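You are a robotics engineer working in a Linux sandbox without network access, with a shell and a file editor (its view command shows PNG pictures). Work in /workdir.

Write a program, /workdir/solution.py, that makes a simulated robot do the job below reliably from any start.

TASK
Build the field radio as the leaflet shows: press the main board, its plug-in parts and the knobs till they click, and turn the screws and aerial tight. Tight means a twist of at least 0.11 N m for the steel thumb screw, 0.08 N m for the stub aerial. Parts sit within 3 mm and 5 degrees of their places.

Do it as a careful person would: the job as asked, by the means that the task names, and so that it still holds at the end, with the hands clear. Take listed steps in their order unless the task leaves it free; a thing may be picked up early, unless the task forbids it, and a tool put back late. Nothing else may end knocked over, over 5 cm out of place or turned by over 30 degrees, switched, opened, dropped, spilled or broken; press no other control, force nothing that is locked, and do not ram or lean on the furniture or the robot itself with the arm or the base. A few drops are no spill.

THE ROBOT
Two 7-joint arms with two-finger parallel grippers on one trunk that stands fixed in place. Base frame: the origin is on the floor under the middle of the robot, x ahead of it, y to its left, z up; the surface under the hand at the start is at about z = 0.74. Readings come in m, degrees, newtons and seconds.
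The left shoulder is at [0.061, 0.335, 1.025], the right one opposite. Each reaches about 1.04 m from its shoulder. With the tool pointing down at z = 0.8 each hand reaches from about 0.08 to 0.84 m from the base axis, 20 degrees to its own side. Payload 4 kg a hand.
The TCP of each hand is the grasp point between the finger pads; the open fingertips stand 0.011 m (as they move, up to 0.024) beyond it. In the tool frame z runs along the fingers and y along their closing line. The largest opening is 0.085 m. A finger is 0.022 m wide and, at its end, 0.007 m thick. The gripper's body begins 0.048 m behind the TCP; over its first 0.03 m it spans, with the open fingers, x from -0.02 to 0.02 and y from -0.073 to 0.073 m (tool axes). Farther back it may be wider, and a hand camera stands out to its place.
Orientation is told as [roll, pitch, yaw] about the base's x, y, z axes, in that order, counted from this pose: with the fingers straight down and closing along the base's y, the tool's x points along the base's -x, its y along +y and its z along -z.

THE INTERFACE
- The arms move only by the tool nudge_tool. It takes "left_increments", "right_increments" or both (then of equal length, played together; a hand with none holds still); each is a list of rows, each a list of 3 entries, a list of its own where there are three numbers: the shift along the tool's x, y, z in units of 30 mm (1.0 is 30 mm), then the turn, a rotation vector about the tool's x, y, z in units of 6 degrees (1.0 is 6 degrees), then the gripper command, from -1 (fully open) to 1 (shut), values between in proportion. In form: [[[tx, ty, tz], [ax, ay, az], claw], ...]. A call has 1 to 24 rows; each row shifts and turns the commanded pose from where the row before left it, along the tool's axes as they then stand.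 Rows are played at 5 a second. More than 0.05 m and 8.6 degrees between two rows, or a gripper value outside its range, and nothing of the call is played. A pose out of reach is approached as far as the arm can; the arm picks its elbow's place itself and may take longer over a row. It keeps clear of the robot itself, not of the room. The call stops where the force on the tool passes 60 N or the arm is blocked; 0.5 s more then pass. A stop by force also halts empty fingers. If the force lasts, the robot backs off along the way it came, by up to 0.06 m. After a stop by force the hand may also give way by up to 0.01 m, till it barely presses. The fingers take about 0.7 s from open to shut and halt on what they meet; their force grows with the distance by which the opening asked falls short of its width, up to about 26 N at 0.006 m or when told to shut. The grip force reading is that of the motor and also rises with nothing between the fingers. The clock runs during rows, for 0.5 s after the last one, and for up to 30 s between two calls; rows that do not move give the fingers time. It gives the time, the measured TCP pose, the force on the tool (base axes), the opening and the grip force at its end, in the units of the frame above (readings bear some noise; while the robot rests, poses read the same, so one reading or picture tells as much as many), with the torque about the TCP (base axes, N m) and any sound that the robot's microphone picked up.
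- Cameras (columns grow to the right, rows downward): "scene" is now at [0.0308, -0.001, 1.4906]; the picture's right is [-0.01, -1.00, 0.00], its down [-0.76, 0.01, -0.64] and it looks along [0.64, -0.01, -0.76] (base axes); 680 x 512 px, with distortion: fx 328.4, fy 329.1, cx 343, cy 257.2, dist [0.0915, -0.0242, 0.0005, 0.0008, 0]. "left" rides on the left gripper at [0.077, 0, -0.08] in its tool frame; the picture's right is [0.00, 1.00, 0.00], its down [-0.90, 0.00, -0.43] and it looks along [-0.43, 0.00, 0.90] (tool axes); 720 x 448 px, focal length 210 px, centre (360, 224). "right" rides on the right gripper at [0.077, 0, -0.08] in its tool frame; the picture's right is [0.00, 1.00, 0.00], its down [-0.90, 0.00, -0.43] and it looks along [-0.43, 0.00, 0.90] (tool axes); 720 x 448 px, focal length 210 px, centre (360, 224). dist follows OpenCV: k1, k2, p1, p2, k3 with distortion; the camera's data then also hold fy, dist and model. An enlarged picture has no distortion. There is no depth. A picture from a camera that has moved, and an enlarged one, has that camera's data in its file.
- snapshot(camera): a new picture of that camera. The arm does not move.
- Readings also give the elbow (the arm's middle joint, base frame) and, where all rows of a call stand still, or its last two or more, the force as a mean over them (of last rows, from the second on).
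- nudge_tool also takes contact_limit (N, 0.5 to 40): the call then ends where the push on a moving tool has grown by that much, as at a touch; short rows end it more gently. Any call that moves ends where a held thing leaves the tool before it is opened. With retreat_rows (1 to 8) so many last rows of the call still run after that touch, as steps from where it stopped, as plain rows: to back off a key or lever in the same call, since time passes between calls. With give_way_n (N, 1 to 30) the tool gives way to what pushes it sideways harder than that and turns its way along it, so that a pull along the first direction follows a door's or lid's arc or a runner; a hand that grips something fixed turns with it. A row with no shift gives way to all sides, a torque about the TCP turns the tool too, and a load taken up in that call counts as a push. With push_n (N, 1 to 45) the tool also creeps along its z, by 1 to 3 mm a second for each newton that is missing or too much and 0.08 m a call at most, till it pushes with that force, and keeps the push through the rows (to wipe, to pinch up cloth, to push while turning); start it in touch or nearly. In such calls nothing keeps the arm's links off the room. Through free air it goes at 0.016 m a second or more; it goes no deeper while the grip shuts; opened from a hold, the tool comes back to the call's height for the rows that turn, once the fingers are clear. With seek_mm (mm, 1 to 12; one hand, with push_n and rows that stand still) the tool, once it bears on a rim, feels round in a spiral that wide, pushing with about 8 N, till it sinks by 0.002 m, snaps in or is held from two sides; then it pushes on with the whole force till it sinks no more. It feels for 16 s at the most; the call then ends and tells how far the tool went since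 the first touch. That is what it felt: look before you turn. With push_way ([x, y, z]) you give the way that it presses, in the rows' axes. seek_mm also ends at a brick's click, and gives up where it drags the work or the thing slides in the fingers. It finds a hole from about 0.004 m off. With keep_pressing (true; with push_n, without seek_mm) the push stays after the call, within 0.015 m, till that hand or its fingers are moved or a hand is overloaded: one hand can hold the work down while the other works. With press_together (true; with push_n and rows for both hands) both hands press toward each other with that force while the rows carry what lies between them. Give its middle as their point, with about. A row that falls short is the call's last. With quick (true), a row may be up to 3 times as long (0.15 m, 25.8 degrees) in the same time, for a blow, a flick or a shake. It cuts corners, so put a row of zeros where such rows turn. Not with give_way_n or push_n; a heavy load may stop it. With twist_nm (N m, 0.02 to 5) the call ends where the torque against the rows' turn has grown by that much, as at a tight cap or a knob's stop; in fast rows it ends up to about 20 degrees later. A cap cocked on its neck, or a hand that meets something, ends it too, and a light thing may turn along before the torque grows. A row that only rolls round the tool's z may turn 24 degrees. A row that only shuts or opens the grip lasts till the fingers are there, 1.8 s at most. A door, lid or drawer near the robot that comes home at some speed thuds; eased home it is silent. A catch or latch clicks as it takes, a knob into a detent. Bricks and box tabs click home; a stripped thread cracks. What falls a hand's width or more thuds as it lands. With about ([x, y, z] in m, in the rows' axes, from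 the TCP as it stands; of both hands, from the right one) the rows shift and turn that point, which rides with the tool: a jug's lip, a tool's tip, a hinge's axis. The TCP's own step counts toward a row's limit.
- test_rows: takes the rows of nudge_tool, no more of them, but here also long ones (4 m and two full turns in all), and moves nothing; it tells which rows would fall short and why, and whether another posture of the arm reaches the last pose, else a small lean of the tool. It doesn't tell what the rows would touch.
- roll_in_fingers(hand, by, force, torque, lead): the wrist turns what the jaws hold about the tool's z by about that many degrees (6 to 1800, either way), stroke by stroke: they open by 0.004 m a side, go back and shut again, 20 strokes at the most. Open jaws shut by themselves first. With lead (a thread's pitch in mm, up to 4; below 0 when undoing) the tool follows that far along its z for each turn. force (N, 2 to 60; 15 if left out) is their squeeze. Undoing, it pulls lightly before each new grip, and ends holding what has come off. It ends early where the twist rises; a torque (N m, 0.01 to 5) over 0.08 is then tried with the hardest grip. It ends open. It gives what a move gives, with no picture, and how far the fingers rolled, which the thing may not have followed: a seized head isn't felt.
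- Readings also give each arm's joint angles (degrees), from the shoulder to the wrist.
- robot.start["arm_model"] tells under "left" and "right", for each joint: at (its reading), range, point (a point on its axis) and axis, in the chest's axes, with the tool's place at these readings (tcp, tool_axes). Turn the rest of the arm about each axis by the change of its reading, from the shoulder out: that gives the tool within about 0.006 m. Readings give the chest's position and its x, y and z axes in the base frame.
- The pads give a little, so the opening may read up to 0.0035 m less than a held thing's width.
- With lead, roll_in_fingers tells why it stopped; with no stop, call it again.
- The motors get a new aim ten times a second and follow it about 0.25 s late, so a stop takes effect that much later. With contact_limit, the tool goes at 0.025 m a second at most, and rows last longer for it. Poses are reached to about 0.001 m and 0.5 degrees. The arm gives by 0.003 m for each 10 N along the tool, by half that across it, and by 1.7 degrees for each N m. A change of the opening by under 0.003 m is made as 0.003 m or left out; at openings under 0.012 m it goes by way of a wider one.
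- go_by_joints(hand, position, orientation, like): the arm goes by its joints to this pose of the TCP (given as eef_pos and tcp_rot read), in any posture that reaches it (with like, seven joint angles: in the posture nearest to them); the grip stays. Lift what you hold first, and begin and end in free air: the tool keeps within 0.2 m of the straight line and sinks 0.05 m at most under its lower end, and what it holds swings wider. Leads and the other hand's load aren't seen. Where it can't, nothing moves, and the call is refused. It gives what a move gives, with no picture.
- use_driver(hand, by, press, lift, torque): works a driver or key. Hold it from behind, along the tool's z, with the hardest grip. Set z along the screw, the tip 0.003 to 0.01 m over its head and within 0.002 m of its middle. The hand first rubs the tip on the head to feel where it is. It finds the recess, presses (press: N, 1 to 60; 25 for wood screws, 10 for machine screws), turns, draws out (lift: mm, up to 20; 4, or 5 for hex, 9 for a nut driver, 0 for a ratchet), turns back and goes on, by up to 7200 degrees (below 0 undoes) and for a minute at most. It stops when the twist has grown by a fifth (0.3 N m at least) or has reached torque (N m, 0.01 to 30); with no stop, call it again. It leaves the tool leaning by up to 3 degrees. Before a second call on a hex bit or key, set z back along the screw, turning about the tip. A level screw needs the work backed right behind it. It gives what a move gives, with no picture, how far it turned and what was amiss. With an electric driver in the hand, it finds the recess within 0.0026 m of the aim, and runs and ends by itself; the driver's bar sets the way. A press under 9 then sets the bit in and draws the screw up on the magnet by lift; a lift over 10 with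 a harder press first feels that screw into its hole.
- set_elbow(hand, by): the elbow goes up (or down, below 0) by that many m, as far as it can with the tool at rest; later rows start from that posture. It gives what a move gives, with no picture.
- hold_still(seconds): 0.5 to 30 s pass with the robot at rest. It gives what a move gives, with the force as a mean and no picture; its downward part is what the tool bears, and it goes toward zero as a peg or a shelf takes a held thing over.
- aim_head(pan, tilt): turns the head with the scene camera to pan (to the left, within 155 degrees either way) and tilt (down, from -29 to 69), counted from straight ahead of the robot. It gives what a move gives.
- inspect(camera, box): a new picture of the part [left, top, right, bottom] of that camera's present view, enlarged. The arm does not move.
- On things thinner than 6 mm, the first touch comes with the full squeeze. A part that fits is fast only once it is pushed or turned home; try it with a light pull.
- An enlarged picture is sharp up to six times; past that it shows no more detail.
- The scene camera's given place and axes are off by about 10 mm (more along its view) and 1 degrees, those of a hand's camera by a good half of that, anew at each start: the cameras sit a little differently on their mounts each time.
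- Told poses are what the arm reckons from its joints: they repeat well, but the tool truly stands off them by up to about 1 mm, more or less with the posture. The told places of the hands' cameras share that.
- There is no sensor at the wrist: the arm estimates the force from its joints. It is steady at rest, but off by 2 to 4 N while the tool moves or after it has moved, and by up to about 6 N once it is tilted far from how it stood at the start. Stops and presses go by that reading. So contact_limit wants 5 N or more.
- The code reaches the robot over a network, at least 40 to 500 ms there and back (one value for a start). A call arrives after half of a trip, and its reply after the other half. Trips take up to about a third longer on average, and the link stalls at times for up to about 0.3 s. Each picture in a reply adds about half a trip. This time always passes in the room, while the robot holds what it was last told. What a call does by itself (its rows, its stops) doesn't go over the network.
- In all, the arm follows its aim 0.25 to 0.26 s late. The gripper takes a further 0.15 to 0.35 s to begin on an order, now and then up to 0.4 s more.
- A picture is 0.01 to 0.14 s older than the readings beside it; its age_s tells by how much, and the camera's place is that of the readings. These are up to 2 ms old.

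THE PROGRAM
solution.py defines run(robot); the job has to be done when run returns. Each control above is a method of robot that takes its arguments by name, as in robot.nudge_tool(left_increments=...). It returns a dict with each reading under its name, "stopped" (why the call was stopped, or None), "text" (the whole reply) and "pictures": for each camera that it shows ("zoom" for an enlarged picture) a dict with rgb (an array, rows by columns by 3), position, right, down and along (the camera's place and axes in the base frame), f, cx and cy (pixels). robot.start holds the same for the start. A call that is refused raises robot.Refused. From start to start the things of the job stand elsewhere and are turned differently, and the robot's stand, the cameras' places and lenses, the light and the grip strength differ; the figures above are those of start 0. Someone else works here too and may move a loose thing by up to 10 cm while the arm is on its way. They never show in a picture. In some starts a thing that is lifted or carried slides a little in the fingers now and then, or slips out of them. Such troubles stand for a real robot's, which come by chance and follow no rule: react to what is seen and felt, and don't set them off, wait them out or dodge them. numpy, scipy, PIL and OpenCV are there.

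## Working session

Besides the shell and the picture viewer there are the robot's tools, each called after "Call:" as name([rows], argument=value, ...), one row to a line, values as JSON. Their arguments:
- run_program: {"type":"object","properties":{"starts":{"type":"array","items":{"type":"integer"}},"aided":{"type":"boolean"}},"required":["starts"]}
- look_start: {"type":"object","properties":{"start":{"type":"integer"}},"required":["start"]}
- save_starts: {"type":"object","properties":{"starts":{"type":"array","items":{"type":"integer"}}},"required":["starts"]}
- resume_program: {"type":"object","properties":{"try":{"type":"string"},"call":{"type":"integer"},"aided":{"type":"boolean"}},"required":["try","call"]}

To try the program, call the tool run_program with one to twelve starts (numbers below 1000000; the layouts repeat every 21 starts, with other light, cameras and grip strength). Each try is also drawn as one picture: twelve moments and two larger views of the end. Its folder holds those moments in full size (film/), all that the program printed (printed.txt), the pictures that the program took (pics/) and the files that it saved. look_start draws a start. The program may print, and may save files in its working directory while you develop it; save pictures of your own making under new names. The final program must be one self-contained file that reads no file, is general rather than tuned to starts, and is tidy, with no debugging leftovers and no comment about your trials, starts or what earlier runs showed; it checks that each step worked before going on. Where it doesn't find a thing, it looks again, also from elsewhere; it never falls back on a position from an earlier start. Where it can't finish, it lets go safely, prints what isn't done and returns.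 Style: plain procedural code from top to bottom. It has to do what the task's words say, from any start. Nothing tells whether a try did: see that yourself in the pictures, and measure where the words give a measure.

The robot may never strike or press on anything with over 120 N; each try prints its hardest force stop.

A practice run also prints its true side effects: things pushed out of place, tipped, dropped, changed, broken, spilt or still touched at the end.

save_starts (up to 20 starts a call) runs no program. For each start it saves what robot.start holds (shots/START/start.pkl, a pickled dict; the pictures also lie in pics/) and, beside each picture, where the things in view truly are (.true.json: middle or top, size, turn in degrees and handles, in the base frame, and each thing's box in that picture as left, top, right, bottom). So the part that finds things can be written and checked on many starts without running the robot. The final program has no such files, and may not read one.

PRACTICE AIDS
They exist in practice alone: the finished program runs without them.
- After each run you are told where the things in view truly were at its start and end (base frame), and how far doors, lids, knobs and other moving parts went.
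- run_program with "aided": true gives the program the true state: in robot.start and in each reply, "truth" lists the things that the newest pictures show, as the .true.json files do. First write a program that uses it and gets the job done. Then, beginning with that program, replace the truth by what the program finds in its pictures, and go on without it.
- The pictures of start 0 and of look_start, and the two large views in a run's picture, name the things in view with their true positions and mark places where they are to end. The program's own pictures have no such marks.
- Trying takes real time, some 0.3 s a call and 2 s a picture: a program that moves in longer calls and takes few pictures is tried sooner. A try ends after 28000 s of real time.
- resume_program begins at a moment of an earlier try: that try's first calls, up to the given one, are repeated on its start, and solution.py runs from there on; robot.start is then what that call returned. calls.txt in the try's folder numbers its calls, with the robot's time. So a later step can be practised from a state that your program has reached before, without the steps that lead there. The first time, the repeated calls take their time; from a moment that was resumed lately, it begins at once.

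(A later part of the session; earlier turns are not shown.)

```bash
cd /workdir && cat src/g_plan.py src/h_job.py
```

```text
# ---------------------------------------------------------------- planning how to take a thing to its place

# Where each thing may be pinched: the middle, the closing line, the width, and how poor a hold that is.
PINCHES = {
    'board': [((5, 0, 6), Y, 17.7, 0)],
    'lid': [((-5, 10, 30), Y, 12.2, 0)],
    'display': [((0, 0, 13), Y, 22, 0), ((0, 0, 13), X, 34, 0), ((0, 0, 7.8), Y, 28, 1.5), ((0, 0, 7.8), X, 38, 1.5)],
    'processor': [((0, -12, 13), X, 18, 0.3), ((0, 0, 7.8), Y, 40, 1), ((0, 0, 7.8), X, 24, 1)],
    'tuner': [((0, 0, 12.5), Y, 18, 0), ((0, 0, 12.5), X, 14.7, 0), ((0, 0, 7.8), Y, 30, 1.5), ((0, 0, 7.8), X, 21, 1.5)],
    'crystal': [((0, 0, 11.5), Y, 21, 0), ((0, 0, 11.5), X, 13, 0), ((0, 0, 8), Z, 16, 2)],
    'buzzer': [((0, 0, 12.3), apply(spin(way), X), 15, 0) for way in (0, 30, 60)],
    'battery': [((0, 0, 12), Y, 48, 0), ((0, 0, 12), X, 26, 0), ((0, 0, 9), Z, 18, 0.5)],
    'shield': [((0, 0, 13), Y, 40, 0), ((0, 0, 13), X, 30, 0)],
    'screw': [((0, 0, 20), Y, 20, 0)],
    'knob': [((0, 0, 8), Y, 22.3, 0)],
    'aerial': [((0, 0, 40), Y, 14, 0)]}
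STEEPEST = {'screw': 12, 'aerial': 12, 'lid': 12, 'board': 22}
TIGHT, ROOMY = 7, 14
REGRIP = 4.0


@functools.cache
def grips_of(kind):
    """Tool poses in a thing's frame that pinch it cleanly, with their widths and costs."""
    m = MODELS[kind]
    points = np.vstack([m['edges'][:, 0], m['corners']])
    pitches = np.r_[np.arange(0, 360, 10), 175, 185]
    across, depth = grid((-5, -2.5, 0, 2.5, 5), (2, 3.5, 5, 8)).T
    grips, widths, costs = [], [], []
    for middle, line, width, cost in PINCHES[kind]:
        tip = fingertip(width)
        frames = (pose(middle) @ swing(Y, line) @ turn(np.outer(pitches, Y)))[:, None] @ spin([0, 180])
        for frame in frames.reshape(-1, 4, 4):
            tools = frame @ pose(np.c_[across, 0 * depth, depth - tip])
            x, y, z = np.moveaxis(apply(inverse(tools), points), -1, 0)
            clean = ~np.any((np.abs(x) < 12) & (z < tip + 0.8) & (np.abs(y) > width / 2 + 0.4) | (z < -45), 1)
            grips.extend(tools[clean])
            widths.extend([width] * clean.sum())
            costs.extend((cost + 0.4 * (across / 5) ** 2 + 5 / depth ** 2)[clean])
    return np.array(grips), np.array(widths), np.array(costs)


def twins_of(m, T):
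    return T @ spin(np.arange(m['fold']) * 360 / m['fold'])


def ways_to_rest(kind):
    """The directions of a thing's frame that point up when it lies at rest."""
    if kind in ('screw', 'knob', 'buzzer'):
        return np.array([X, -X, Z, -Z][:2 if kind == 'screw' else 4])
    if kind in UPRIGHT:
        return Z[None]
    m = MODELS[kind]
    planes = planes_of(ConvexHull(m['corners']))
    steady = np.ones(len(planes), bool)
    for weight in m['faces'][:, 0].mean(0) + np.r_[np.eye(3), -np.eye(3)] * 1.5:
        feet = weight - (planes @ np.r_[weight, 1])[:, None] * planes[:, :3]
        steady &= depth_in(planes, feet) > -0.01
    return -planes[steady, :3]


def resting_places(job, thing):
    """Poses on free parts of the mat, or for screws in the bar, where a thing can be put down for a new grip."""
    m, level = thing['model'], job['mat'][2, 3]
    relief = relief_of(job, thing)
    radius = np.linalg.norm(m['size'][:2]) / 2
    room = cv2.distanceTransform(np.uint8(relief < level + 1), cv2.DIST_L2, 5)
    inside = cv2.distanceTransform(np.uint8(relief > level - 1), cv2.DIST_L2, 5) > radius + 12
    merit = np.where(inside, room.clip(max=radius + 60), 0) - 0.1 * np.abs(np.arange(PLAN_SIZE[0]) + PLAN_CORNER[0] - 600)[:, None]
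    spots = []
    for first in range(0, PLAN_SIZE[1], 125):
        band = merit[:, first:first + 125]
        cell = np.add(np.unravel_index(band.argmax(), band.shape), (0, first))
        if inside[tuple(cell)] and room[tuple(cell)] > radius + 12:
            spots.append(np.r_[PLAN_CORNER + cell, level])
    lying = (spin(np.arange(0, 360, 30))[:, None] @ swing(ways_to_rest(thing['kind']), Z) @ pose(-m['middle'])).reshape(-1, 4, 4)
    lying = pose(-np.outer(apply(lying, m['corners'])[..., 2].min(1), Z)) @ lying
    places = [pose(spot) @ lying for spot in spots]
    for bar in named(job, 'bar') * (thing['kind'] == 'screw'):
        holes = [bar['pose'] @ shift(x, 0, 3) for x in BAR_HOLES]
        places += [twins_of(m, T) for T in holes if relief[cells_of(apply(T, rod(22, 0, 0)))].max() < T[2, 3] + 10]
    return np.concatenate(places) if places else np.zeros((0, 4, 4))


def leaned(hand, tools):
    """Tool poses tipped toward the shoulder as far as the arm's length demands, and by how many degrees."""
    arm = arm_of(hand, shift(z=25) @ tools)
    angle = np.degrees((np.linalg.norm(arm, axis=-1) - REACH + 2).clip(0) / WRIST * 1.1)
    return pose(tools[..., :3, 3], (turn(unit(np.cross(tools[..., :3, 2], arm)) * angle[..., None]) @ tools)[..., :3, :3]), angle


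def strain(job, hand, tools):
    """How awkward these tool poses are for an arm; infinite where it can't take them."""
    lean = lean_of(tools)
    cost = (lean / 32) ** 2 + (roll_of(hand, tools) / 150) ** 4 + 0.3 * ~in_reach(hand, tools, 15)
    cost[(lean > 61) | ~in_reach(hand, tools) | ~in_reach(hand, shift(z=25) @ tools)] = np.inf
    for T in job['beyond'][hand]:
        alike = np.sum(tools[:, :3, :3] * T[:3, :3], (1, 2)) > 2.85
        cost[alike & (np.linalg.norm(tools[:, :3, 3] - T[:3, 3], axis=1) < 120)] = np.inf
    return cost


def room_round(job, thing):
    """The relief without a thing, padded by several margins, and the thing's own."""
    relief = relief_of(job, thing)
    room = {by: padded(relief, by) for by in (1, 2, 6)}
    room['own'] = np.zeros_like(relief)
    if thing['pose'] is not None:
        np.maximum.at(room['own'], *thing['imprint'])
    return room


def crowding(room, tools, widths, picking):
    """0 where the fingers have room to spare at these poses, 1 where they just fit, infinite where they don't."""
    def clear(relief, part, spare, margin, i):
        result = np.zeros(len(tools), bool)
        for width in np.unique(widths[i]):
            j = i & (widths == width)
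            result[j] = clearance(relief, apply(tools[j], gripper_points(width + spare)[part])) > margin
        return result

    fits = clear(room[1], 0, 0, 0.8, np.ones(len(tools), bool))
    fits = clear(room[6], 1, TIGHT, 4, clear(room[1], 0, TIGHT, 0.8, fits))
    roomy = clear(room[2], 0, ROOMY, 1.3, fits)
    if picking:
        roomy = clear(room['own'], 0, ROOMY, 0.5, roomy)
        fits = roomy | clear(room['own'], 0, TIGHT, 0.5, fits & ~roomy)
    return np.where(fits, 1.0 - roomy, np.inf)


def cheapest_route(table, costs, starts, seats):
    """The (station, hand, grip) entries along the cheapest way from a start to a seat, and its cost."""
    onward = np.where(seats, 0, np.inf).astype(np.float32)
    rests = ~(starts | seats)
    for _ in range(4 if rests.any() else 1):
        finish = (table[~starts] + onward[~starts, None, None]).min(0) + costs
        onward[rests] = REGRIP + (table[rests] + finish).min((1, 2), initial=np.inf)
    total = table[starts] + finish
    station, hand, grip = np.unravel_index(total.argmin(), total.shape)
    route = [(station, hand, grip)]
    while np.isfinite(total.min()) and len(route) < 10:
        station = (table[:, hand, grip] + onward).argmin()
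        route.append((station, hand, grip))
        if seats[station]:
            break
        hand, grip = np.unravel_index((table[station] + finish).argmin(), finish.shape)
        route.append((station, hand, grip))
    return route, total.min()


def plan_by(job, thing, room, rests, seats, hand):
    """The best first move of a way from where a thing is to one of the seats, resting on the way at need."""
    kind = thing['kind']
    grips, widths, costs = grips_of(kind)
    holding = thing['pose'] is None
    if holding:
        count = len(grips) * (len(rests) > 0)
        grips = np.concatenate([inverse(job['held'][hand][1])[None], grips[:count]])
        widths, costs = np.r_[round(opening_of(job, hand)), widths[:count]], np.r_[0, costs[:count]]
    first = pose()[None] if holding else twins_of(thing['model'], thing['pose'])
    stations = np.concatenate([first, rests, seats])
    order = np.arange(len(stations))
    is_start, is_seat = order < len(first), order >= len(first) + len(rests)
    steep = stations[:, 2, :3] @ grips[:, :3, 2].T < -0.48
    steep[is_seat] &= angle_between(grips[:, :3, 2], -Z) < STEEPEST.get(kind, 60) + 8 * holding
    table = np.full((len(stations), 2, len(grips)), np.inf, np.float32)
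    s, g = np.nonzero(steep)
    for h, name in enumerate(HANDS):
        tools, extra = stations[s] @ grips[g], np.zeros(len(s))
        picks = is_start[s]
        tools[picks], angle = leaned(name, tools[picks])
        extra[picks] = np.where(angle < 5, 0.6 * angle, np.inf)
        if hand:
            extra[picks] += gap(tools[picks], tool_of(job, name))[1].clip(max=90) / 90 if name == hand else 2
        table[s, h, g] = strain(job, name, tools) + extra
    checked = np.zeros(table.shape, bool)
    if holding:
        table[:, :, 0][:, 1 - HANDS.index(hand)] = table[0] = np.inf
        table[0, HANDS.index(hand), 0] = 0
        checked[0] = True
    while True:
        route, cost = cheapest_route(table, costs, is_start, is_seat)
        if not np.isfinite(cost):
            return {'cost': np.inf}
        if all(checked[entry] for entry in route):
            break
        for s, h, g in route:
            if not checked[s, h, g]:
                alike = np.sum(grips[:, :3, :3] * grips[g, :3, :3], (1, 2)) > 2.85
                g = np.flatnonzero(alike & ~checked[s, h] & np.isfinite(table[s, h]))
                tools = leaned(HANDS[h], stations[s] @ grips[g])[0] if is_start[s] else stations[s] @ grips[g]
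                table[s, h, g] += crowding(room, tools, widths[g], is_start[s])
                checked[s, h, g] = True
    (start, h, g), (end, _, _) = route[:2]
    tool = leaned(HANDS[h], stations[start] @ grips[g])[0]
    log('route', kind, round(float(cost), 1), [(HANDS[h], stations[s, :3, 3].round().tolist(), round(float(lean_of(stations[s] @ grips[g])))) for s, h, g in route]) #dev
    return {'cost': cost, 'hand': HANDS[h], 'tool': tool, 'grip': grips[g], 'width': widths[g], 'goal': stations[end], 'seated': is_seat[end],
            'spare': ROOMY if crowding(room, tool[None], widths[g, None], True)[0] == 0 else TIGHT}


def plan_for(job, thing, seats, hand=None):
    """How to go on with a thing that lies loose or is held by the hand."""
    room = room_round(job, thing)
    plan = plan_by(job, thing, room, np.zeros((0, 4, 4)), seats, hand)
    if plan['cost'] > REGRIP + 4:
        plan = plan_by(job, thing, room, resting_places(job, thing), seats, hand)
    if not np.isfinite(plan['cost']):
        raise Trouble(f"there is no way to bring the {thing['kind']} to its place")
    return plan


# ---------------------------------------------------------------- looking closely

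def stereo_views(job, hand, tool, points):
    """Two near views of the points from different sides, with the hand turned as it is at the tool pose."""
    target = points.mean(0)
    offsets = grid(span(100, 25), span(100, 25), (40, 60, 80, 105, 130))
    tools = pose(offsets) @ tool
    cameras = tools @ job['lens'][hand]['told']
    across, down, ahead = apply(inverse(cameras), target).T
    sights = cameras[:, :3, 3] - target
    hidden = clearance(job['padded relief'], target + sights[:, None] * np.linspace(0.35, 1, 12)[:, None]) < 0
    cost = (np.linalg.norm(sights, axis=1) / 80 + (angle_between(sights, Z) - 40).clip(0) / 15 + np.linalg.norm(offsets, axis=1) / 200
            + 10 * (np.abs(across / ahead) - 0.7).clip(0) + 10 * (np.abs(down / ahead + 0.35) - 0.3).clip(0) + 2 * hidden)
    usable = np.flatnonzero(in_reach(hand, tools, 2) & (headroom(job, hand, tools) > 15))
    if len(usable) < 2:
        job['beyond'][hand].append(tool)
        raise Trouble(f'the {hand} hand finds no room to look')
    pairs = cost[usable, None] + 1.2 * cost[usable] - angle_between(sights[usable, None], sights[usable]).clip(max=28) / 6
    views = []
    for i in np.unravel_index(pairs.argmin(), pairs.shape):
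        travel(job, hand, tools[usable[i]])
        views.append(picture(job, hand, points))
    return views


def round_about(point, width):
    return point + box(width, width, -width / 4, width / 4)


def look_closely(job, hand, thing, tool):
    """Measures where a loose thing lies, and finds it anew if it has gone."""
    kind, middle = thing['kind'], middle_of(thing)
    take_turn(job, hand)
    set_claw(job, hand, 85)
    views = stereo_views(job, hand, tool, round_about(middle, thing['model']['size'].max() + 25))
    T, score = fit_at(job, views, kind, middle)
    keep('close', views, kind=kind, T=T, score=score, before=thing['pose']) #dev
    log('close', kind, round(score), None if T is None else np.round(gap(T, thing['pose']), 1)) #dev
    if score > 0.5 * CLEAR[kind]:
        put(thing, T)
        update_relief(job)
        return
    put(thing, None)
    look_again(job, [middle[1]])
    raise Trouble(f'the {kind} was not where it had been')


def measure_held(job, hand, views):
    """Finds how the thing sits between the fingers."""
    thing, held = job['held'][hand]
    m = thing['model']
    views = [{**view, 'pose': inverse(view['tool']) @ view['pose'], 'mask': 0 * view['mask']} for view in views]
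    pinch = fingertip(opening_of(job, hand)) * Z - 5 * Z
    poses = about(turn(grid(span(5, 5), span(20, 4), span(5, 5))), pinch) @ held
    rough = best_of(views, m, poses, grid(span(5, 1), [0], span(5, 1)), 0.6, 4, 1)
    fits = np.array([refine(views, m, T, (1, 0.5, 1, 3, 6, 3), (1.2, 0.8, 0.5, 0.4)) for T in [held, *rough]])
    merit = np.array([support(views, m, T, 0.4) for T in fits])
    best = (merit + 0.04 * (np.arange(len(fits)) == 0)).argmax()
    keep('held', views, kind=thing['kind'], T=fits[best], before=held, fits=fits) #dev
    log('held', thing['kind'], merit.round(2), six_of(fits[best] @ inverse(held), apply(held, m['middle']))) #dev
    job['held'][hand] = thing, fits[best]


def measure_radio(job, base, views):
    """Finds anew where a part of the radio stands, and moves all that is fitted along with it."""
    for view in views:
        mask_fingers(view)
        for thing in standing(job, base, *named(job, 'case')):
            if thing['done'] and thing['pose'][2, 3] > base['pose'][2, 3]:
                blank(view, thing['model']['solids'], thing['pose'])
        if view['load']:
            blank(view, view['load'][0]['model']['solids'], view['tool'] @ view['load'][1], 4)
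    T, score = home_in(views, base['model'], base['pose'], 7)
    T = refine(views, base['model'], T, (1, 1, 1, 0.3, 0.3, 0.5), (0.6, 0.4))
    keep('radio', views, kind=base['kind'], T=T, before=base['pose']) #dev
    log('radio', base['kind'], round(score), round(support(views, base['model'], T), 2), six_of(T @ inverse(base['pose']), base['pose'][:3, 3])) #dev
    change = T @ inverse(base['pose'])
    for thing in standing(job):
        if thing['done']:
            put(thing, change @ thing['pose'])
    update_relief(job)


# ---------------------------------------------------------------- taking and putting down

def lower(job, hand, tool, limit=10):
    """Goes straight down to a pose, the last part of the way ready to stop at a touch; tells how far it fell short."""
    above = shift(z=20) @ tool
    if tool_of(job, hand)[2, 3] > above[2, 3] + 1:
        travel(job, hand, above)
        move(job, hand, above)
    move(job, hand, tool, 4, contact_limit=limit)
    return tool_of(job, hand)[2, 3] - tool[2, 3]


def rise(job, hand, height):
    move(job, hand, drawn_in(hand, (shift(z=height) @ tool_of(job, hand))[None])[0], 15)


def pick_up(job, thing, seats):
    """Takes hold of a thing with a grip that serves to bring it nearer to a seat; gives the hand."""
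    plan = plan_for(job, thing, seats)
    for _ in range(3):
        hand = plan['hand']
        look_closely(job, hand, thing, plan['tool'])
        plan = plan_for(job, thing, seats, hand)
        if plan['hand'] == hand and gap(plan['tool'], tool_of(job, hand))[1] < 40:
            break
    hand = plan['hand']
    take_turn(job, hand)
    set_claw(job, hand, plan['width'] + plan['spare'])
    short = lower(job, hand, plan['tool'])
    if short < 2:
        grip(job, hand, 0)
    log('pick', thing['kind'], hand, 'short', round(short, 1), 'width', plan['width'], opening_of(job, hand), 'lean', lean_of(plan['tool']).round()) #dev
    if short >= 2 or abs(opening_of(job, hand) - plan['width']) > 3:
        grip(job, hand, plan['width'] + plan['spare'])
        rise(job, hand, 40)
        raise Trouble(f"the fingers missed the {thing['kind']}")
    job['held'][hand] = thing, inverse(plan['grip'])
    put(thing, None)
    update_relief(job)
    rise(job, hand, 35)
    measure_held(job, hand, [picture(job, hand, held_points(job, hand))])
    return hand


def held_points(job, hand):
    thing, held = job['held'][hand]
    return round_about(apply(tool_of(job, hand) @ held, thing['model']['middle']), thing['model']['size'].max() + 8)


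def let_go(job, hand):
    thing, held = job['held'][hand]
    T = tool_of(job, hand) @ held
    grip(job, hand, opening_of(job, hand) + TIGHT)
    job['held'][hand] = None
    put(thing, T)
    update_relief(job)
    rise(job, hand, 40)


def line_up(job, hand, base, seat, measure):
    """Holds the thing just above a seat, which is given in the frame of its base; gives the tool's pose when it is home."""
    thing = job['held'][hand][0]

    def home():
        return base['pose'] @ seat @ inverse(job['held'][hand][1])

    points = round_about(apply(base['pose'] @ seat, np.zeros(3)), max(90, thing['model']['size'].max() + 50))
    views = stereo_views(job, hand, home(), points)
    measure(job, base, views)
    lift = 5 - clearance(padded(relief_of(job), 2), apply(base['pose'] @ seat, thing['model']['edges'][:, 0]))
    travel(job, hand, shift(z=lift) @ home())
    views.append(picture(job, hand, points))
    measure(job, base, views)
    measure_held(job, hand, [picture(job, hand, held_points(job, hand))])
    move(job, hand, shift(z=lift) @ home())
    return home()


def measure_bar(job, bar, views):
    for view in views:
        blank(view, view['load'][0]['model']['solids'], view['tool'] @ view['load'][1], 4)
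    T, score = home_in(views, bar['model'], bar['pose'], 7)
    keep('bar', views, kind='bar', T=T, before=bar['pose']) #dev
    log('bar', round(score), six_of(T @ inverse(bar['pose']), bar['pose'][:3, 3])) #dev
    put(bar, T)


def set_down(job, hand, place):
    """Puts the held thing on the mat, or a screw into the bar."""
    thing, held = job['held'][hand]
    if thing['kind'] == 'screw' and place[2, 2] > 0.9:
        bar = named(job, 'bar')[0]
        short = lower(job, hand, line_up(job, hand, bar, inverse(bar['pose']) @ place, measure_bar), 6)
        log('in bar, short', round(short, 1)) #dev
        if short > 4:
            press(job, hand, 8, seek_mm=3)
    else:
        travel(job, hand, shift(z=25) @ place @ inverse(held))
        measure_held(job, hand, [picture(job, hand, held_points(job, hand))])
        short = lower(job, hand, shift(z=-2) @ place @ inverse(job['held'][hand][1]), 5)
        log('set down, short', round(short, 1)) #dev
    let_go(job, hand)


def press(job, hand, force, rows=8, **options):
    """Pushes straight down."""
    return stay(job, hand, rows, push_n=force, push_way=(-tool_of(job, hand)[2, :3]).tolist(), **options)


def fetch(job, thing, seats):
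    """Gets a thing into a hand with a grip that suits one of the seats; gives the hand and that seat."""
    for _ in range(6):
        hand = pick_up(job, thing, seats)
        plan = plan_for(job, thing, seats, hand)
        if plan['seated']:
            return hand, plan['goal']
        set_down(job, hand, plan['goal'])
    raise Trouble(f"the {thing['kind']} found no good grip")


# ---------------------------------------------------------------- the leaflet's steps

# For each part: what it is fitted to, and where.
SEATS = {'board': ('case', [shift(*BOARD_AT, 9)]),
         'display': ('board', [shift(56, 0, 2.6)]), 'processor': ('board', [shift(-18, 0, 2.6)]), 'tuner': ('board', [shift(-52, 0, 2.6)]),
         'crystal': ('board', [shift(5, 0, 2.6)]), 'buzzer': ('board', [shift(25, 0, 2.6)]),
         'battery': ('case', [shift(*BAY_AT, 3)]), 'shield': ('board', [shift(-52, 0, 1.6)]),
         'lid': ('case', [shift(z=32)]),
         'screw': ('lid', [shift(x, y, -2) for x, y in CORNERS]),
         'knob': ('lid', [shift(x, y, 7.5) for x, y in SHAFTS]),
         'aerial': ('lid', [shift(*STUD_AT, 10)])}
```

```bash
cd /workdir && cat build.py devhooks.py dev.py e3.py e4.py lg.sh; ls; ls runs; df -h /workdir | tail -1
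```

```text
import glob,sys,re
src=''.join(open(f).read() for f in sorted(glob.glob('/workdir/src/[a-z]_*.py')))
if len(sys.argv)>1 and sys.argv[1]=='final':
    src=''.join(l for l in src.splitlines(True) if not l.rstrip().endswith('#dev'))
else:
    src+=open('/workdir/devhooks.py').read()+''.join('\n\n'+open(f).read() for f in sys.argv[1:])
open('/workdir/solution.py','w').write(src)
compile(src,'solution.py','exec')


# DEV HOOKS
import pickle, os, time
np.set_printoptions(precision=2, suppress=True, linewidth=200)
DEV = {'calls': 0, 'n': 0, 'time': 0, 'truth': {}, 'cpu': time.process_time(), 'wall': time.time()}
START = int(os.getcwd().split('start')[-1].split('_')[0]) if 'start' in os.getcwd() else -1
def log(*a):
    with open('log.txt', 'a') as f: print(f"[{DEV['calls']} {DEV['time']:.0f}s w{time.time() - DEV['wall']:.0f}]", *a, file=f)
def six_of(D, at):
    return np.r_[apply(D, at) - at, rotvec_of(D)].round(1)
def keep(tag, views, **data):
    DEV['n'] += 1
    os.makedirs('k', exist_ok=True)
    vs = [{**{a: b for a, b in v.items() if a not in ('image', 'rgb', 'colours', 'around', 'mask', 'load')}, 'png': cv2.imencode('.png', v['rgb'], [cv2.IMWRITE_PNG_COMPRESSION, 1])[1],
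           'mask': cv2.imencode('.png', v['mask'])[1], 'load': v['load'] and (v['load'][0]['kind'], v['load'][1])} for v in views]
    pickle.dump(dict(views=vs, truth=DEV['truth'], **data), open(f"k/{DEV['calls']:04d}_{tag}_{data.get('kind', '')}.pkl", 'wb'))
def trace(job, name, arguments, reply):
    DEV['calls'] += 1
    DEV['time'] = reply.get('time', DEV['time'])
    for t in reply.get('truth', []): DEV['truth'][t['name']] = t
    options = {k: v for k, v in arguments.items() if not k.endswith('increments') and k != 'push_way'}
    with open('texts.txt', 'a') as f: print(DEV['calls'], name, options, reply['text'], file=f)
    if name in ('inspect', 'snapshot'): return
    if name == 'test_rows':
        if 'every row' not in reply['text']: log('test_rows', reply['text'][:300].replace('\n', ' '))
        return
    extra = [l for l in reply['text'].split('\n') if not re.match(r'(time|left_|right_|chest|head pan|truth)', l)]
    if options or reply['stopped'] or 'sound' in reply['text']:
        hand = arguments.get('hand') or ('left' if 'left_increments' in arguments else 'right')
        log(' ', name, options, 'z', round(tool_of(job, hand)[2, 3], 1), 'F', force_of(job, hand), 'w', round(opening_of(job, hand), 1), '|', ' '.join(extra)[:400])
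def truth_of(word):
    return [(t['name'], np.round(np.array(t['centre']) * 1000).tolist(), t.get('yaw'), t.get('tilt')) for t in DEV['truth'].values() if word in t['name']]
def checkpoint(job, tag=''):
    things = [{k: v for k, v in t.items() if k not in ('model', 'imprint')} for t in job['things']]
    held = {h: v and ([t is v[0] for t in job['things']].index(True), v[1]) for h, v in job['held'].items()}
    state = {k: v for k, v in job.items() if k not in ('robot', 'now', 'things', 'padded relief', 'held', 'dbg', 'ground', 'bench')}
    import zlib
    pickle.dump((state, things, held, DEV['calls'], zlib.compress(pickle.dumps((job['ground'], job['bench'])), 1)), open(f"ck_{DEV['calls']:04d}.pkl", 'wb'))
    log('CHECKPOINT', tag, 'cpu', round(time.process_time() - DEV['cpu']))
def restore(robot, path):
    import zlib
    job, things, held, DEV['calls'], blob = pickle.load(open(path, 'rb'))
    job['ground'], job['bench'] = pickle.loads(zlib.decompress(blob))
    job.update(robot=robot, now=robot and robot.start, things=[{**t, **new_thing(t['kind'], t['pose']), 'done': t['done']} for t in things])
    job['held'] = {h: v and (job['things'][v[0]], v[1]) for h, v in held.items()}
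    update_relief(job)
    return job
import glob,pickle,numpy as np,cv2
np.set_printoptions(precision=2,suppress=True,linewidth=170)
def keep(*a,**k): pass
def log(*a): print(*a)
for _f in sorted(glob.glob('/workdir/src/[a-h]_*.py')): exec(compile(open(_f).read(),_f,'exec'))
from mont import mont
def mkview(p,D=np.eye(4)):
    A=np.stack([p['right'],p['down'],p['along']],1);u,_,vt=np.linalg.svd(A)
    told=pose(np.array(p['position'])*1000,u@vt)
    return dict(told=told,pose=told@D,f=p['f'],centre=np.array([p['cx'],p['cy']])+OFF,rgb=p['rgb'],image=cv2.GaussianBlur(p['rgb'].astype(np.float32),(0,0),0.8),hand=p.get('hand'))
OFF=-0.5
def overlay(view,items,k=1,crop=None):
    im=cv2.resize(view['rgb'],None,fx=k,fy=k,interpolation=cv2.INTER_CUBIC)
    allp=[]
    for n,(m,T) in enumerate(items):
        i=visible_edges(m,apply(inverse(T),view['pose'][:3,3]))
        uv=(project(view,apply(T,m['edges'][i,0]))+0.5)*k-0.5; allp.append(uv)
        for u,v in uv:
            if abs(u)<1e4 and abs(v)<1e4: cv2.circle(im,(int(round(u*4)),int(round(v*4))),3,[(255,0,255),(0,255,0),(255,255,0),(0,255,255)][n%4],-1,cv2.LINE_AA,2)
    if crop:
        c=(allp[0].min(0)+allp[0].max(0))/2
        im=cv2.getRectSubPix(im,(crop,crop),(float(np.clip(round(c[0]),0,im.shape[1]-1))+0.5*(crop%2==0),float(np.clip(round(c[1]),0,im.shape[0]-1))+0.5*(crop%2==0)))
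    return im
def dims(obs,m,reaches=(0.8,0.5),label=None):
    """obs: list of (view,T,others). prints per-solid corrections"""
    for k,s in enumerate(m['solids']):
        for part in ('hull','hollow'):
            if s[part] is None: continue
            pts=s[part].points;lo,hi=pts.min(0),pts.max(0);c=(lo+hi)/2;sz=np.maximum(hi-lo,1e-3)
            own=(m['edge_owner']==k)
            n_out=len(edge_samples(s['hull'],m['spacing']));idx=np.flatnonzero(own)
            idx=idx[:n_out] if part=='hull' else idx[n_out:]
            x=np.zeros(7)
            def deform(x):
                mm=dict(m);e=m['edges'].copy();q=(e[idx,0]-c)/sz
                e[idx,0]+=np.c_[x[0]+q[:,0]*(x[2]+x[6]*q[:,1]),x[1]+q[:,1]*x[3],x[4]*(0.5-q[:,2])+x[5]*(0.5+q[:,2])]
                mm['edges']=e;return mm
            ms=[match_edges(v,m,T,reaches[0],o) for v,T,o in obs]
            def err(x):
                mm=deform(x);return np.concatenate([edge_errors(v,mm,T,a)[np.isin(a['index'],idx)] for (v,T,o),a in zip(obs,ms) if a])
            w0=np.concatenate([a['weight'][np.isin(a['index'],idx)] for a in ms if a])
            if len(w0)<5: continue
            e=err(x);J=np.stack([(err(d*0.01)-e)/0.01 for d in np.eye(7)],1)
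            for wd in (0.8,0.5,0.3,0.2,0.15,0.15):
                w=w0/(1+((e+J@x)/wd)**2)**2
                H=J.T@(J*w[:,None])+np.eye(7)*0.05
                x=-np.linalg.solve(H,J.T@(w*e))
            sd=0.15*np.sqrt(np.diag(np.linalg.inv(H)))
            val=[c[0]+x[0],c[1]+x[1],sz[0]+x[2],sz[1]+x[3],lo[2]+x[4],hi[2]+x[5],x[6]]
            print(f"{k:2d} {s['material']:7s}{part:7s} n={w.sum():5.0f} "+' '.join(f"{n}={v:7.2f}{'?' if d>0.15 else ' '}({dv:+.2f})" for n,v,dv,d in zip(('x','y','w','d','z0','z1','tap'),val,x,sd)))
def calib(views,objs,reaches=(6,4,3,2,1.4,1,0.7,0.5),D0=None,spreadobj=(10,10,10,3,3,3)):
    """views: list of (view,objindex); objs: list of [m,T]; one camera"""
    D0=np.eye(4) if D0 is None else D0
    def scene(x):
        D=D0@step_of(x[:6]);Ts=[T@step_of(x[6+6*i:12+6*i]) for i,(m,T) in enumerate(objs)]
        return [(dict(v,pose=v['told']@D),objs[i][0],Ts[i],()) for v,i in views]
    x=adjust(scene,np.array([5,5,5,1,1,1]+list(spreadobj)*len(objs),float),reaches)
    return D0@step_of(x[:6]),[T@step_of(x[6+6*i:12+6*i]) for i,(m,T) in enumerate(objs)]
def six(T): return np.r_[T[:3,3],rotvec_of(T)]
def tri(obs,T=np.eye(4)):
    A=np.zeros((3,3));b=np.zeros(3)
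    for v,uv in obs:
        d=unit(v['pose'][:3,:3]@np.r_[(np.array(uv)-v['centre'])/v['f'],1]);P=np.eye(3)-np.outer(d,d);A+=P;b+=P@v['pose'][:3,3]
    p=np.linalg.solve(A,b);return apply(inverse(T),p),np.array([np.linalg.norm(project(v,p)-uv) for v,uv in obs]).max()
def onplane(v,uv,z,T=np.eye(4)):
    C=inverse(T)@v['pose'];d=C[:3,:3]@np.r_[(np.array(uv)-v['centre'])/v['f'],1];return C[:3,3]+d*(z-C[2,3])/d[2]
def load(run):
    d=pickle.load(open(f'/workdir/runs/{run}/survey.pkl','rb'))
    for v in d['views']:
        v['rgb']=cv2.imdecode(v.pop('png'),1);v['image']=cv2.GaussianBlur(v['rgb'].astype(np.float32),(0,0),0.8)
    return d
def prep(d):
    cast={h:mat_tint(np.vstack([v['rgb'] for v in d['views'] if v['hand']==h and v['tag']=='start'])) for h in('left','right')}
    for v in d['views']:
        ray=v['pose'][:3,:3]@np.r_[(np.array(v['rgb'].shape[1::-1])/2-v['centre'])/v['f'],1]
        v['scale']=v['f']/((760-v['pose'][2,3])/ray[2]) if v['tag']!='pads' else v['f']/110
        v['cast']=cast[v['hand']];v['around']=surroundings(v['rgb'],v['scale']);remask(v)
    return d
def remask(v):
    v['mask']=np.zeros(v['rgb'].shape[:2],np.uint8);blank(v,pad_solids(v['opening'])+finger_solids(v['opening']),v['tool'],v['f']/50)
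import os
RUNS=['010_start0']+sorted([os.path.basename(os.path.dirname(f)) for f in glob.glob('/workdir/runs/011_*/survey.pkl')],key=lambda r:int(r[9:]))+['010_start2','010_start11']
NAMES={'battery':'battery','lid':'lid','board':'main board','tuner':'tuner','processor':'processor','display':'display','crystal':'crystal','buzzer':'buzzer','shield':'shield','screw':'screw','knob':'knob','aerial':'aerial'}
def loadcal(r):
    d=load(r);cal=pickle.load(open('/workdir/cal.pkl','rb'))[r]
    for v in d['views']: v['pose']=v['told']@cal[v['hand']][0]
    prep(d)
    d['case']={h:cal[h][1] for h in cal}
    d['things']=[(k,np.array(t['centre'])*1000,t) for t in d['truth'] for k,n in NAMES.items() if n in t['name']]
    return d
def crop(v,m,T,size=60,px=200,draw=True):
    c=project(v,apply(T,m['middle']));k=px/(size*v['f']/np.linalg.norm(apply(T,m['middle'])-v['pose'][:3,3]))
    M=np.array([[k,0,px/2-k*c[0]],[0,k,px/2-k*c[1]]]);im=cv2.warpAffine(v['rgb'],M,(px,px),flags=cv2.INTER_CUBIC)
    if draw:
        i=visible_edges(m,apply(inverse(T),v['pose'][:3,3]))
        for u in (project(v,apply(T,m['edges'][i,0]))-c)*k+px/2: cv2.circle(im,(int(round(u[0]*4)),int(round(u[1]*4))),2,(255,0,255),-1,cv2.LINE_AA,2)
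    return im
def loadk(path):
    d=pickle.load(open(path,'rb'))
    for v in d['views']:
        v['rgb']=cv2.imdecode(v.pop('png'),1);v['mask']=cv2.imdecode(v['mask'],0)
        v['image']=cv2.GaussianBlur(v['rgb'].astype(np.float32),(0,0),0.8);v['around']=surroundings(v['rgb'],v['scale'])
        if v.get('load'): v['load']=({'kind':v['load'][0],'model':MODELS[v['load'][0]]},v['load'][1])
    return d
def six_of(D, at):
    return np.r_[apply(D, at) - at, rotvec_of(D)].round(1)
def save(name,ims,cols=2):
    h=max(i.shape[0] for i in ims);w=max(i.shape[1] for i in ims);rows=-(-len(ims)//cols)
    out=np.zeros((h*rows,w*cols,3),np.uint8)
    for n,i in enumerate(ims): out[n//cols*h:n//cols*h+i.shape[0],n%cols*w:n%cols*w+i.shape[1]]=i
    cv2.imwrite(f'/workdir/v/{name}.png',out[...,::-1])
def label(im,text,y=14):
    im=np.ascontiguousarray(im);cv2.putText(im,text,(3,y),0,0.42,(0,0,0),3);cv2.putText(im,text,(3,y),0,0.42,(255,255,0),1);return im
def shade(v,im):
    im=im.copy();im[v['mask']>0]=im[v['mask']>0]*0.6+np.array([60,0,0]);return im
def restore(path):
    import zlib
    job, things, held, _, blob = pickle.load(open(path, 'rb'))
    job['ground'], job['bench'] = pickle.loads(zlib.decompress(blob))
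    job.update(things=[{**t, **new_thing(t['kind'], t['pose']), 'done': t['done']} for t in things])
    job['held'] = {h: v and (job['things'][v[0]], v[1]) for h, v in held.items()}
    update_relief(job)
    return job
def relief_image(job):
    r=relief_of(job);im=cv2.applyColorMap(np.uint8((r-735).clip(0,63)*4),cv2.COLORMAP_TURBO)[...,::-1]
    return im[100:800,100:1650][::-1,::-1]
import traceback
def show(job, hand, word):
    call(job, 'snapshot', camera=hand); log('TRUTH', truth_of(word))
def step(job, kind, seat_list):
    base = named(job, SEATS[kind][0])[0]
    thing = [t for t in named(job, kind) if not t['done'] and t['pose'] is not None][0]
    seats = np.concatenate([twins_of(thing['model'], base['pose'] @ s) for s in seat_list])
    hand, goal = fetch(job, thing, seats)
    seat = inverse(base['pose']) @ goal
    seat_list.pop(int(np.argmin([gap(seat, s)[0] for s in seat_list])))
    home = line_up(job, hand, base, seat, measure_radio)
    checkpoint(job, kind + ' lined up ' + hand); log('home', home[:3, 3], 'lean', lean_of(home), 'base', base['pose'][:3, 3]); job['home'] = home
    show(job, hand, kind)
    log('SHORT', lower(job, hand, home, 6))
    if kind in ('screw', 'aerial'):
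        press(job, hand, 5); log('SHORT', tool_of(job, hand)[2, 3] - home[2, 3])
        show(job, hand, kind)
        for _ in range(3):
            r = call(job, 'roll_in_fingers', hand=hand, by=1080, torque=0.15, lead=1.0)
            log('SHORT', tool_of(job, hand)[2, 3] - home[2, 3]); show(job, hand, kind)
            if 'twist' in r['text']: break
        job['claw'][hand] = 1 - opening_of(job, hand) / 42.5
    else:
        for force in (10, 18, 26, 34):
            r = press(job, hand, force); log('SHORT', tool_of(job, hand)[2, 3] - home[2, 3])
            if 'click' in r['text']: break
    let_go(job, hand)
    put(thing, base['pose'] @ seat); thing['done'] = True; update_relief(job)
    picture(job, hand, round_about(middle_of(thing), 70)); show(job, hand, kind)
    checkpoint(job, kind + ' done')
def run(robot):
    job = new_job(robot)
    for t in robot.start.get('truth', []): DEV['truth'][t['name']] = t
    survey(job)
    log([(t['kind'], middle_of(t).round().tolist(), round(t.get('score', 0))) for t in job['things']], [six_of(job['lens'][h]['error'], np.zeros(3)) for h in HANDS])
    checkpoint(job, 'survey')
    order = ['board', 'display', 'processor', 'tuner', 'buzzer', 'crystal', 'battery', 'shield'] if START in (4, 5) else ['lid', 'screw', 'screw', 'knob', 'aerial']
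    free = {k: list(v[1]) for k, v in SEATS.items()}
    for kind in order:
        try: step(job, kind, free[kind])
        except Exception:
            log('FAILED', kind, traceback.format_exc()[-700:])
            if kind in ('board', 'lid') or any(job['held'].values()): return
def run(robot):
    job = restore(robot, sorted(__import__('glob').glob(f'/workdir/runs/012_start{START}/ck_*'))[0]); DEV['calls'] = 0
    job['claw'] = dict.fromkeys(HANDS, -1.0)
    for t in robot.start.get('truth', []): DEV['truth'][t['name']] = t
    case = named(job, 'case')[0]['pose']; rng = np.random.default_rng(START)
    points = apply(case, box(230, 130, 0, 40))
    for hand in HANDS:
        views = []
        for n, roll in enumerate([-130, -130, -90, -90, -45, -45, 0, 0, 45, 45, 90, 90, 130, 130]):
            eyes = [(case[:3, 3] + np.r_[rng.uniform(-200, 60), rng.uniform(-130, 130), rng.uniform(150, 230)], 0) for _ in range(4)]
            try: v = look(job, hand, eyes, points, roll)
            except Trouble as e: log(e); continue
            if not v: continue
            v['joints'] = job['now'][f'{hand}_joint angles']; v['tag'] = 'moved'; views.append(v)
            if n % 3 == 0:
                call(job, 'hold_still', seconds=1.0)
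                v = picture(job, hand, points); v['tag'] = 'still'; v['joints'] = job['now'][f'{hand}_joint angles']; views.append(v)
        v = picture(job, hand, apply(tool_of(job, hand), box(30, 110, -35, 20))); v['tag'] = 'pads'; views.append(v)
        for w in (40, 20, 0):
            grip(job, hand, w)
            v = picture(job, hand, apply(tool_of(job, hand), box(30, w + 25, -35, 25))); v['tag'] = 'pads'; views.append(v)
        keep('cal' + hand, views, case=case, lens=job['lens'][hand])
    log('wall', time.time() - DEV['wall'])
#!/bin/bash
# lg.sh run [from] [to] [pattern]
grep -v '^  File\|^    \|^Traceback\|^$' /workdir/runs/$1/log.txt | sed -E "s/(left|right) joints allow a turn about the tool's z of: \[[^]]*\]//g; s/: the force on the tool changed by as much as was asked; the commanded pose now lies on the row's line, as far along as the tool got//; s/nudge_tool //; s/([0-9]\.[0-9]{2})[0-9]+/\1/g; s/\.0,/,/g; s/\.0\]/]/g; s/'//g; s/  +/ /g" | awk -v a=${2:-0} -v b=${3:-99999} '{n=substr($1,2)+0; if(substr($1,1,1)!="[") n=last; last=n; if(n>=a&&n<=b) print}' | grep -E "${4:-.}" | cut -c1-${W:-260}
Ds.pkl
base.py
best2.pkl
build.py
cal.pkl
colours.pkl
dev.py
devhooks.py
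e1.py
e2.py
e3.py
e4.py
exp_base.py
fits.pkl
geo.py
joints.pkl
lg.sh
loc.pkl
mont.py
pics
runs
sh.py
sheet.py
shots
sight.pkl
sight2.pkl
solution.py
src
src_bak1
start0
t1.py
t10.py
t11.py
t12.py
t13.py
t14.py
t15.py
t16.py
t17.out
t17.py
t18.py
t19.py
t2.py
t20.py
t21.py
t22.py
t23.py
t24.py
t25.py
t26.py
t27.py
t28.py
t29.py
t3.py
t30.py
t31.py
t32.py
t33.py
t34.py
t4.py
t5.py
t6.py
t7.py
t8.py
t9.py
tex.pkl
tools_truth.py
v
002_start1
003_start0
004_start0
005_start0
005_start1
005_start2
005_start3
005_start4
005_start5
006_start0
006_start11
006_start18
006_start2
007_start18
007_start2
008_start0
008_start1
008_start2
008_start3
009_start0
009_start11
010_start0
010_start11
010_start2
010_start4
011_start1
011_start10
011_start12
011_start13
011_start14
011_start3
011_start4
011_start5
011_start6
011_start7
011_start8
011_start9
012_start13
012_start4
012_start5
012_start9
013_start13
013_start4
013_start5
013_start9
/dev/vda        252G  3.0G   79G   4% /
```

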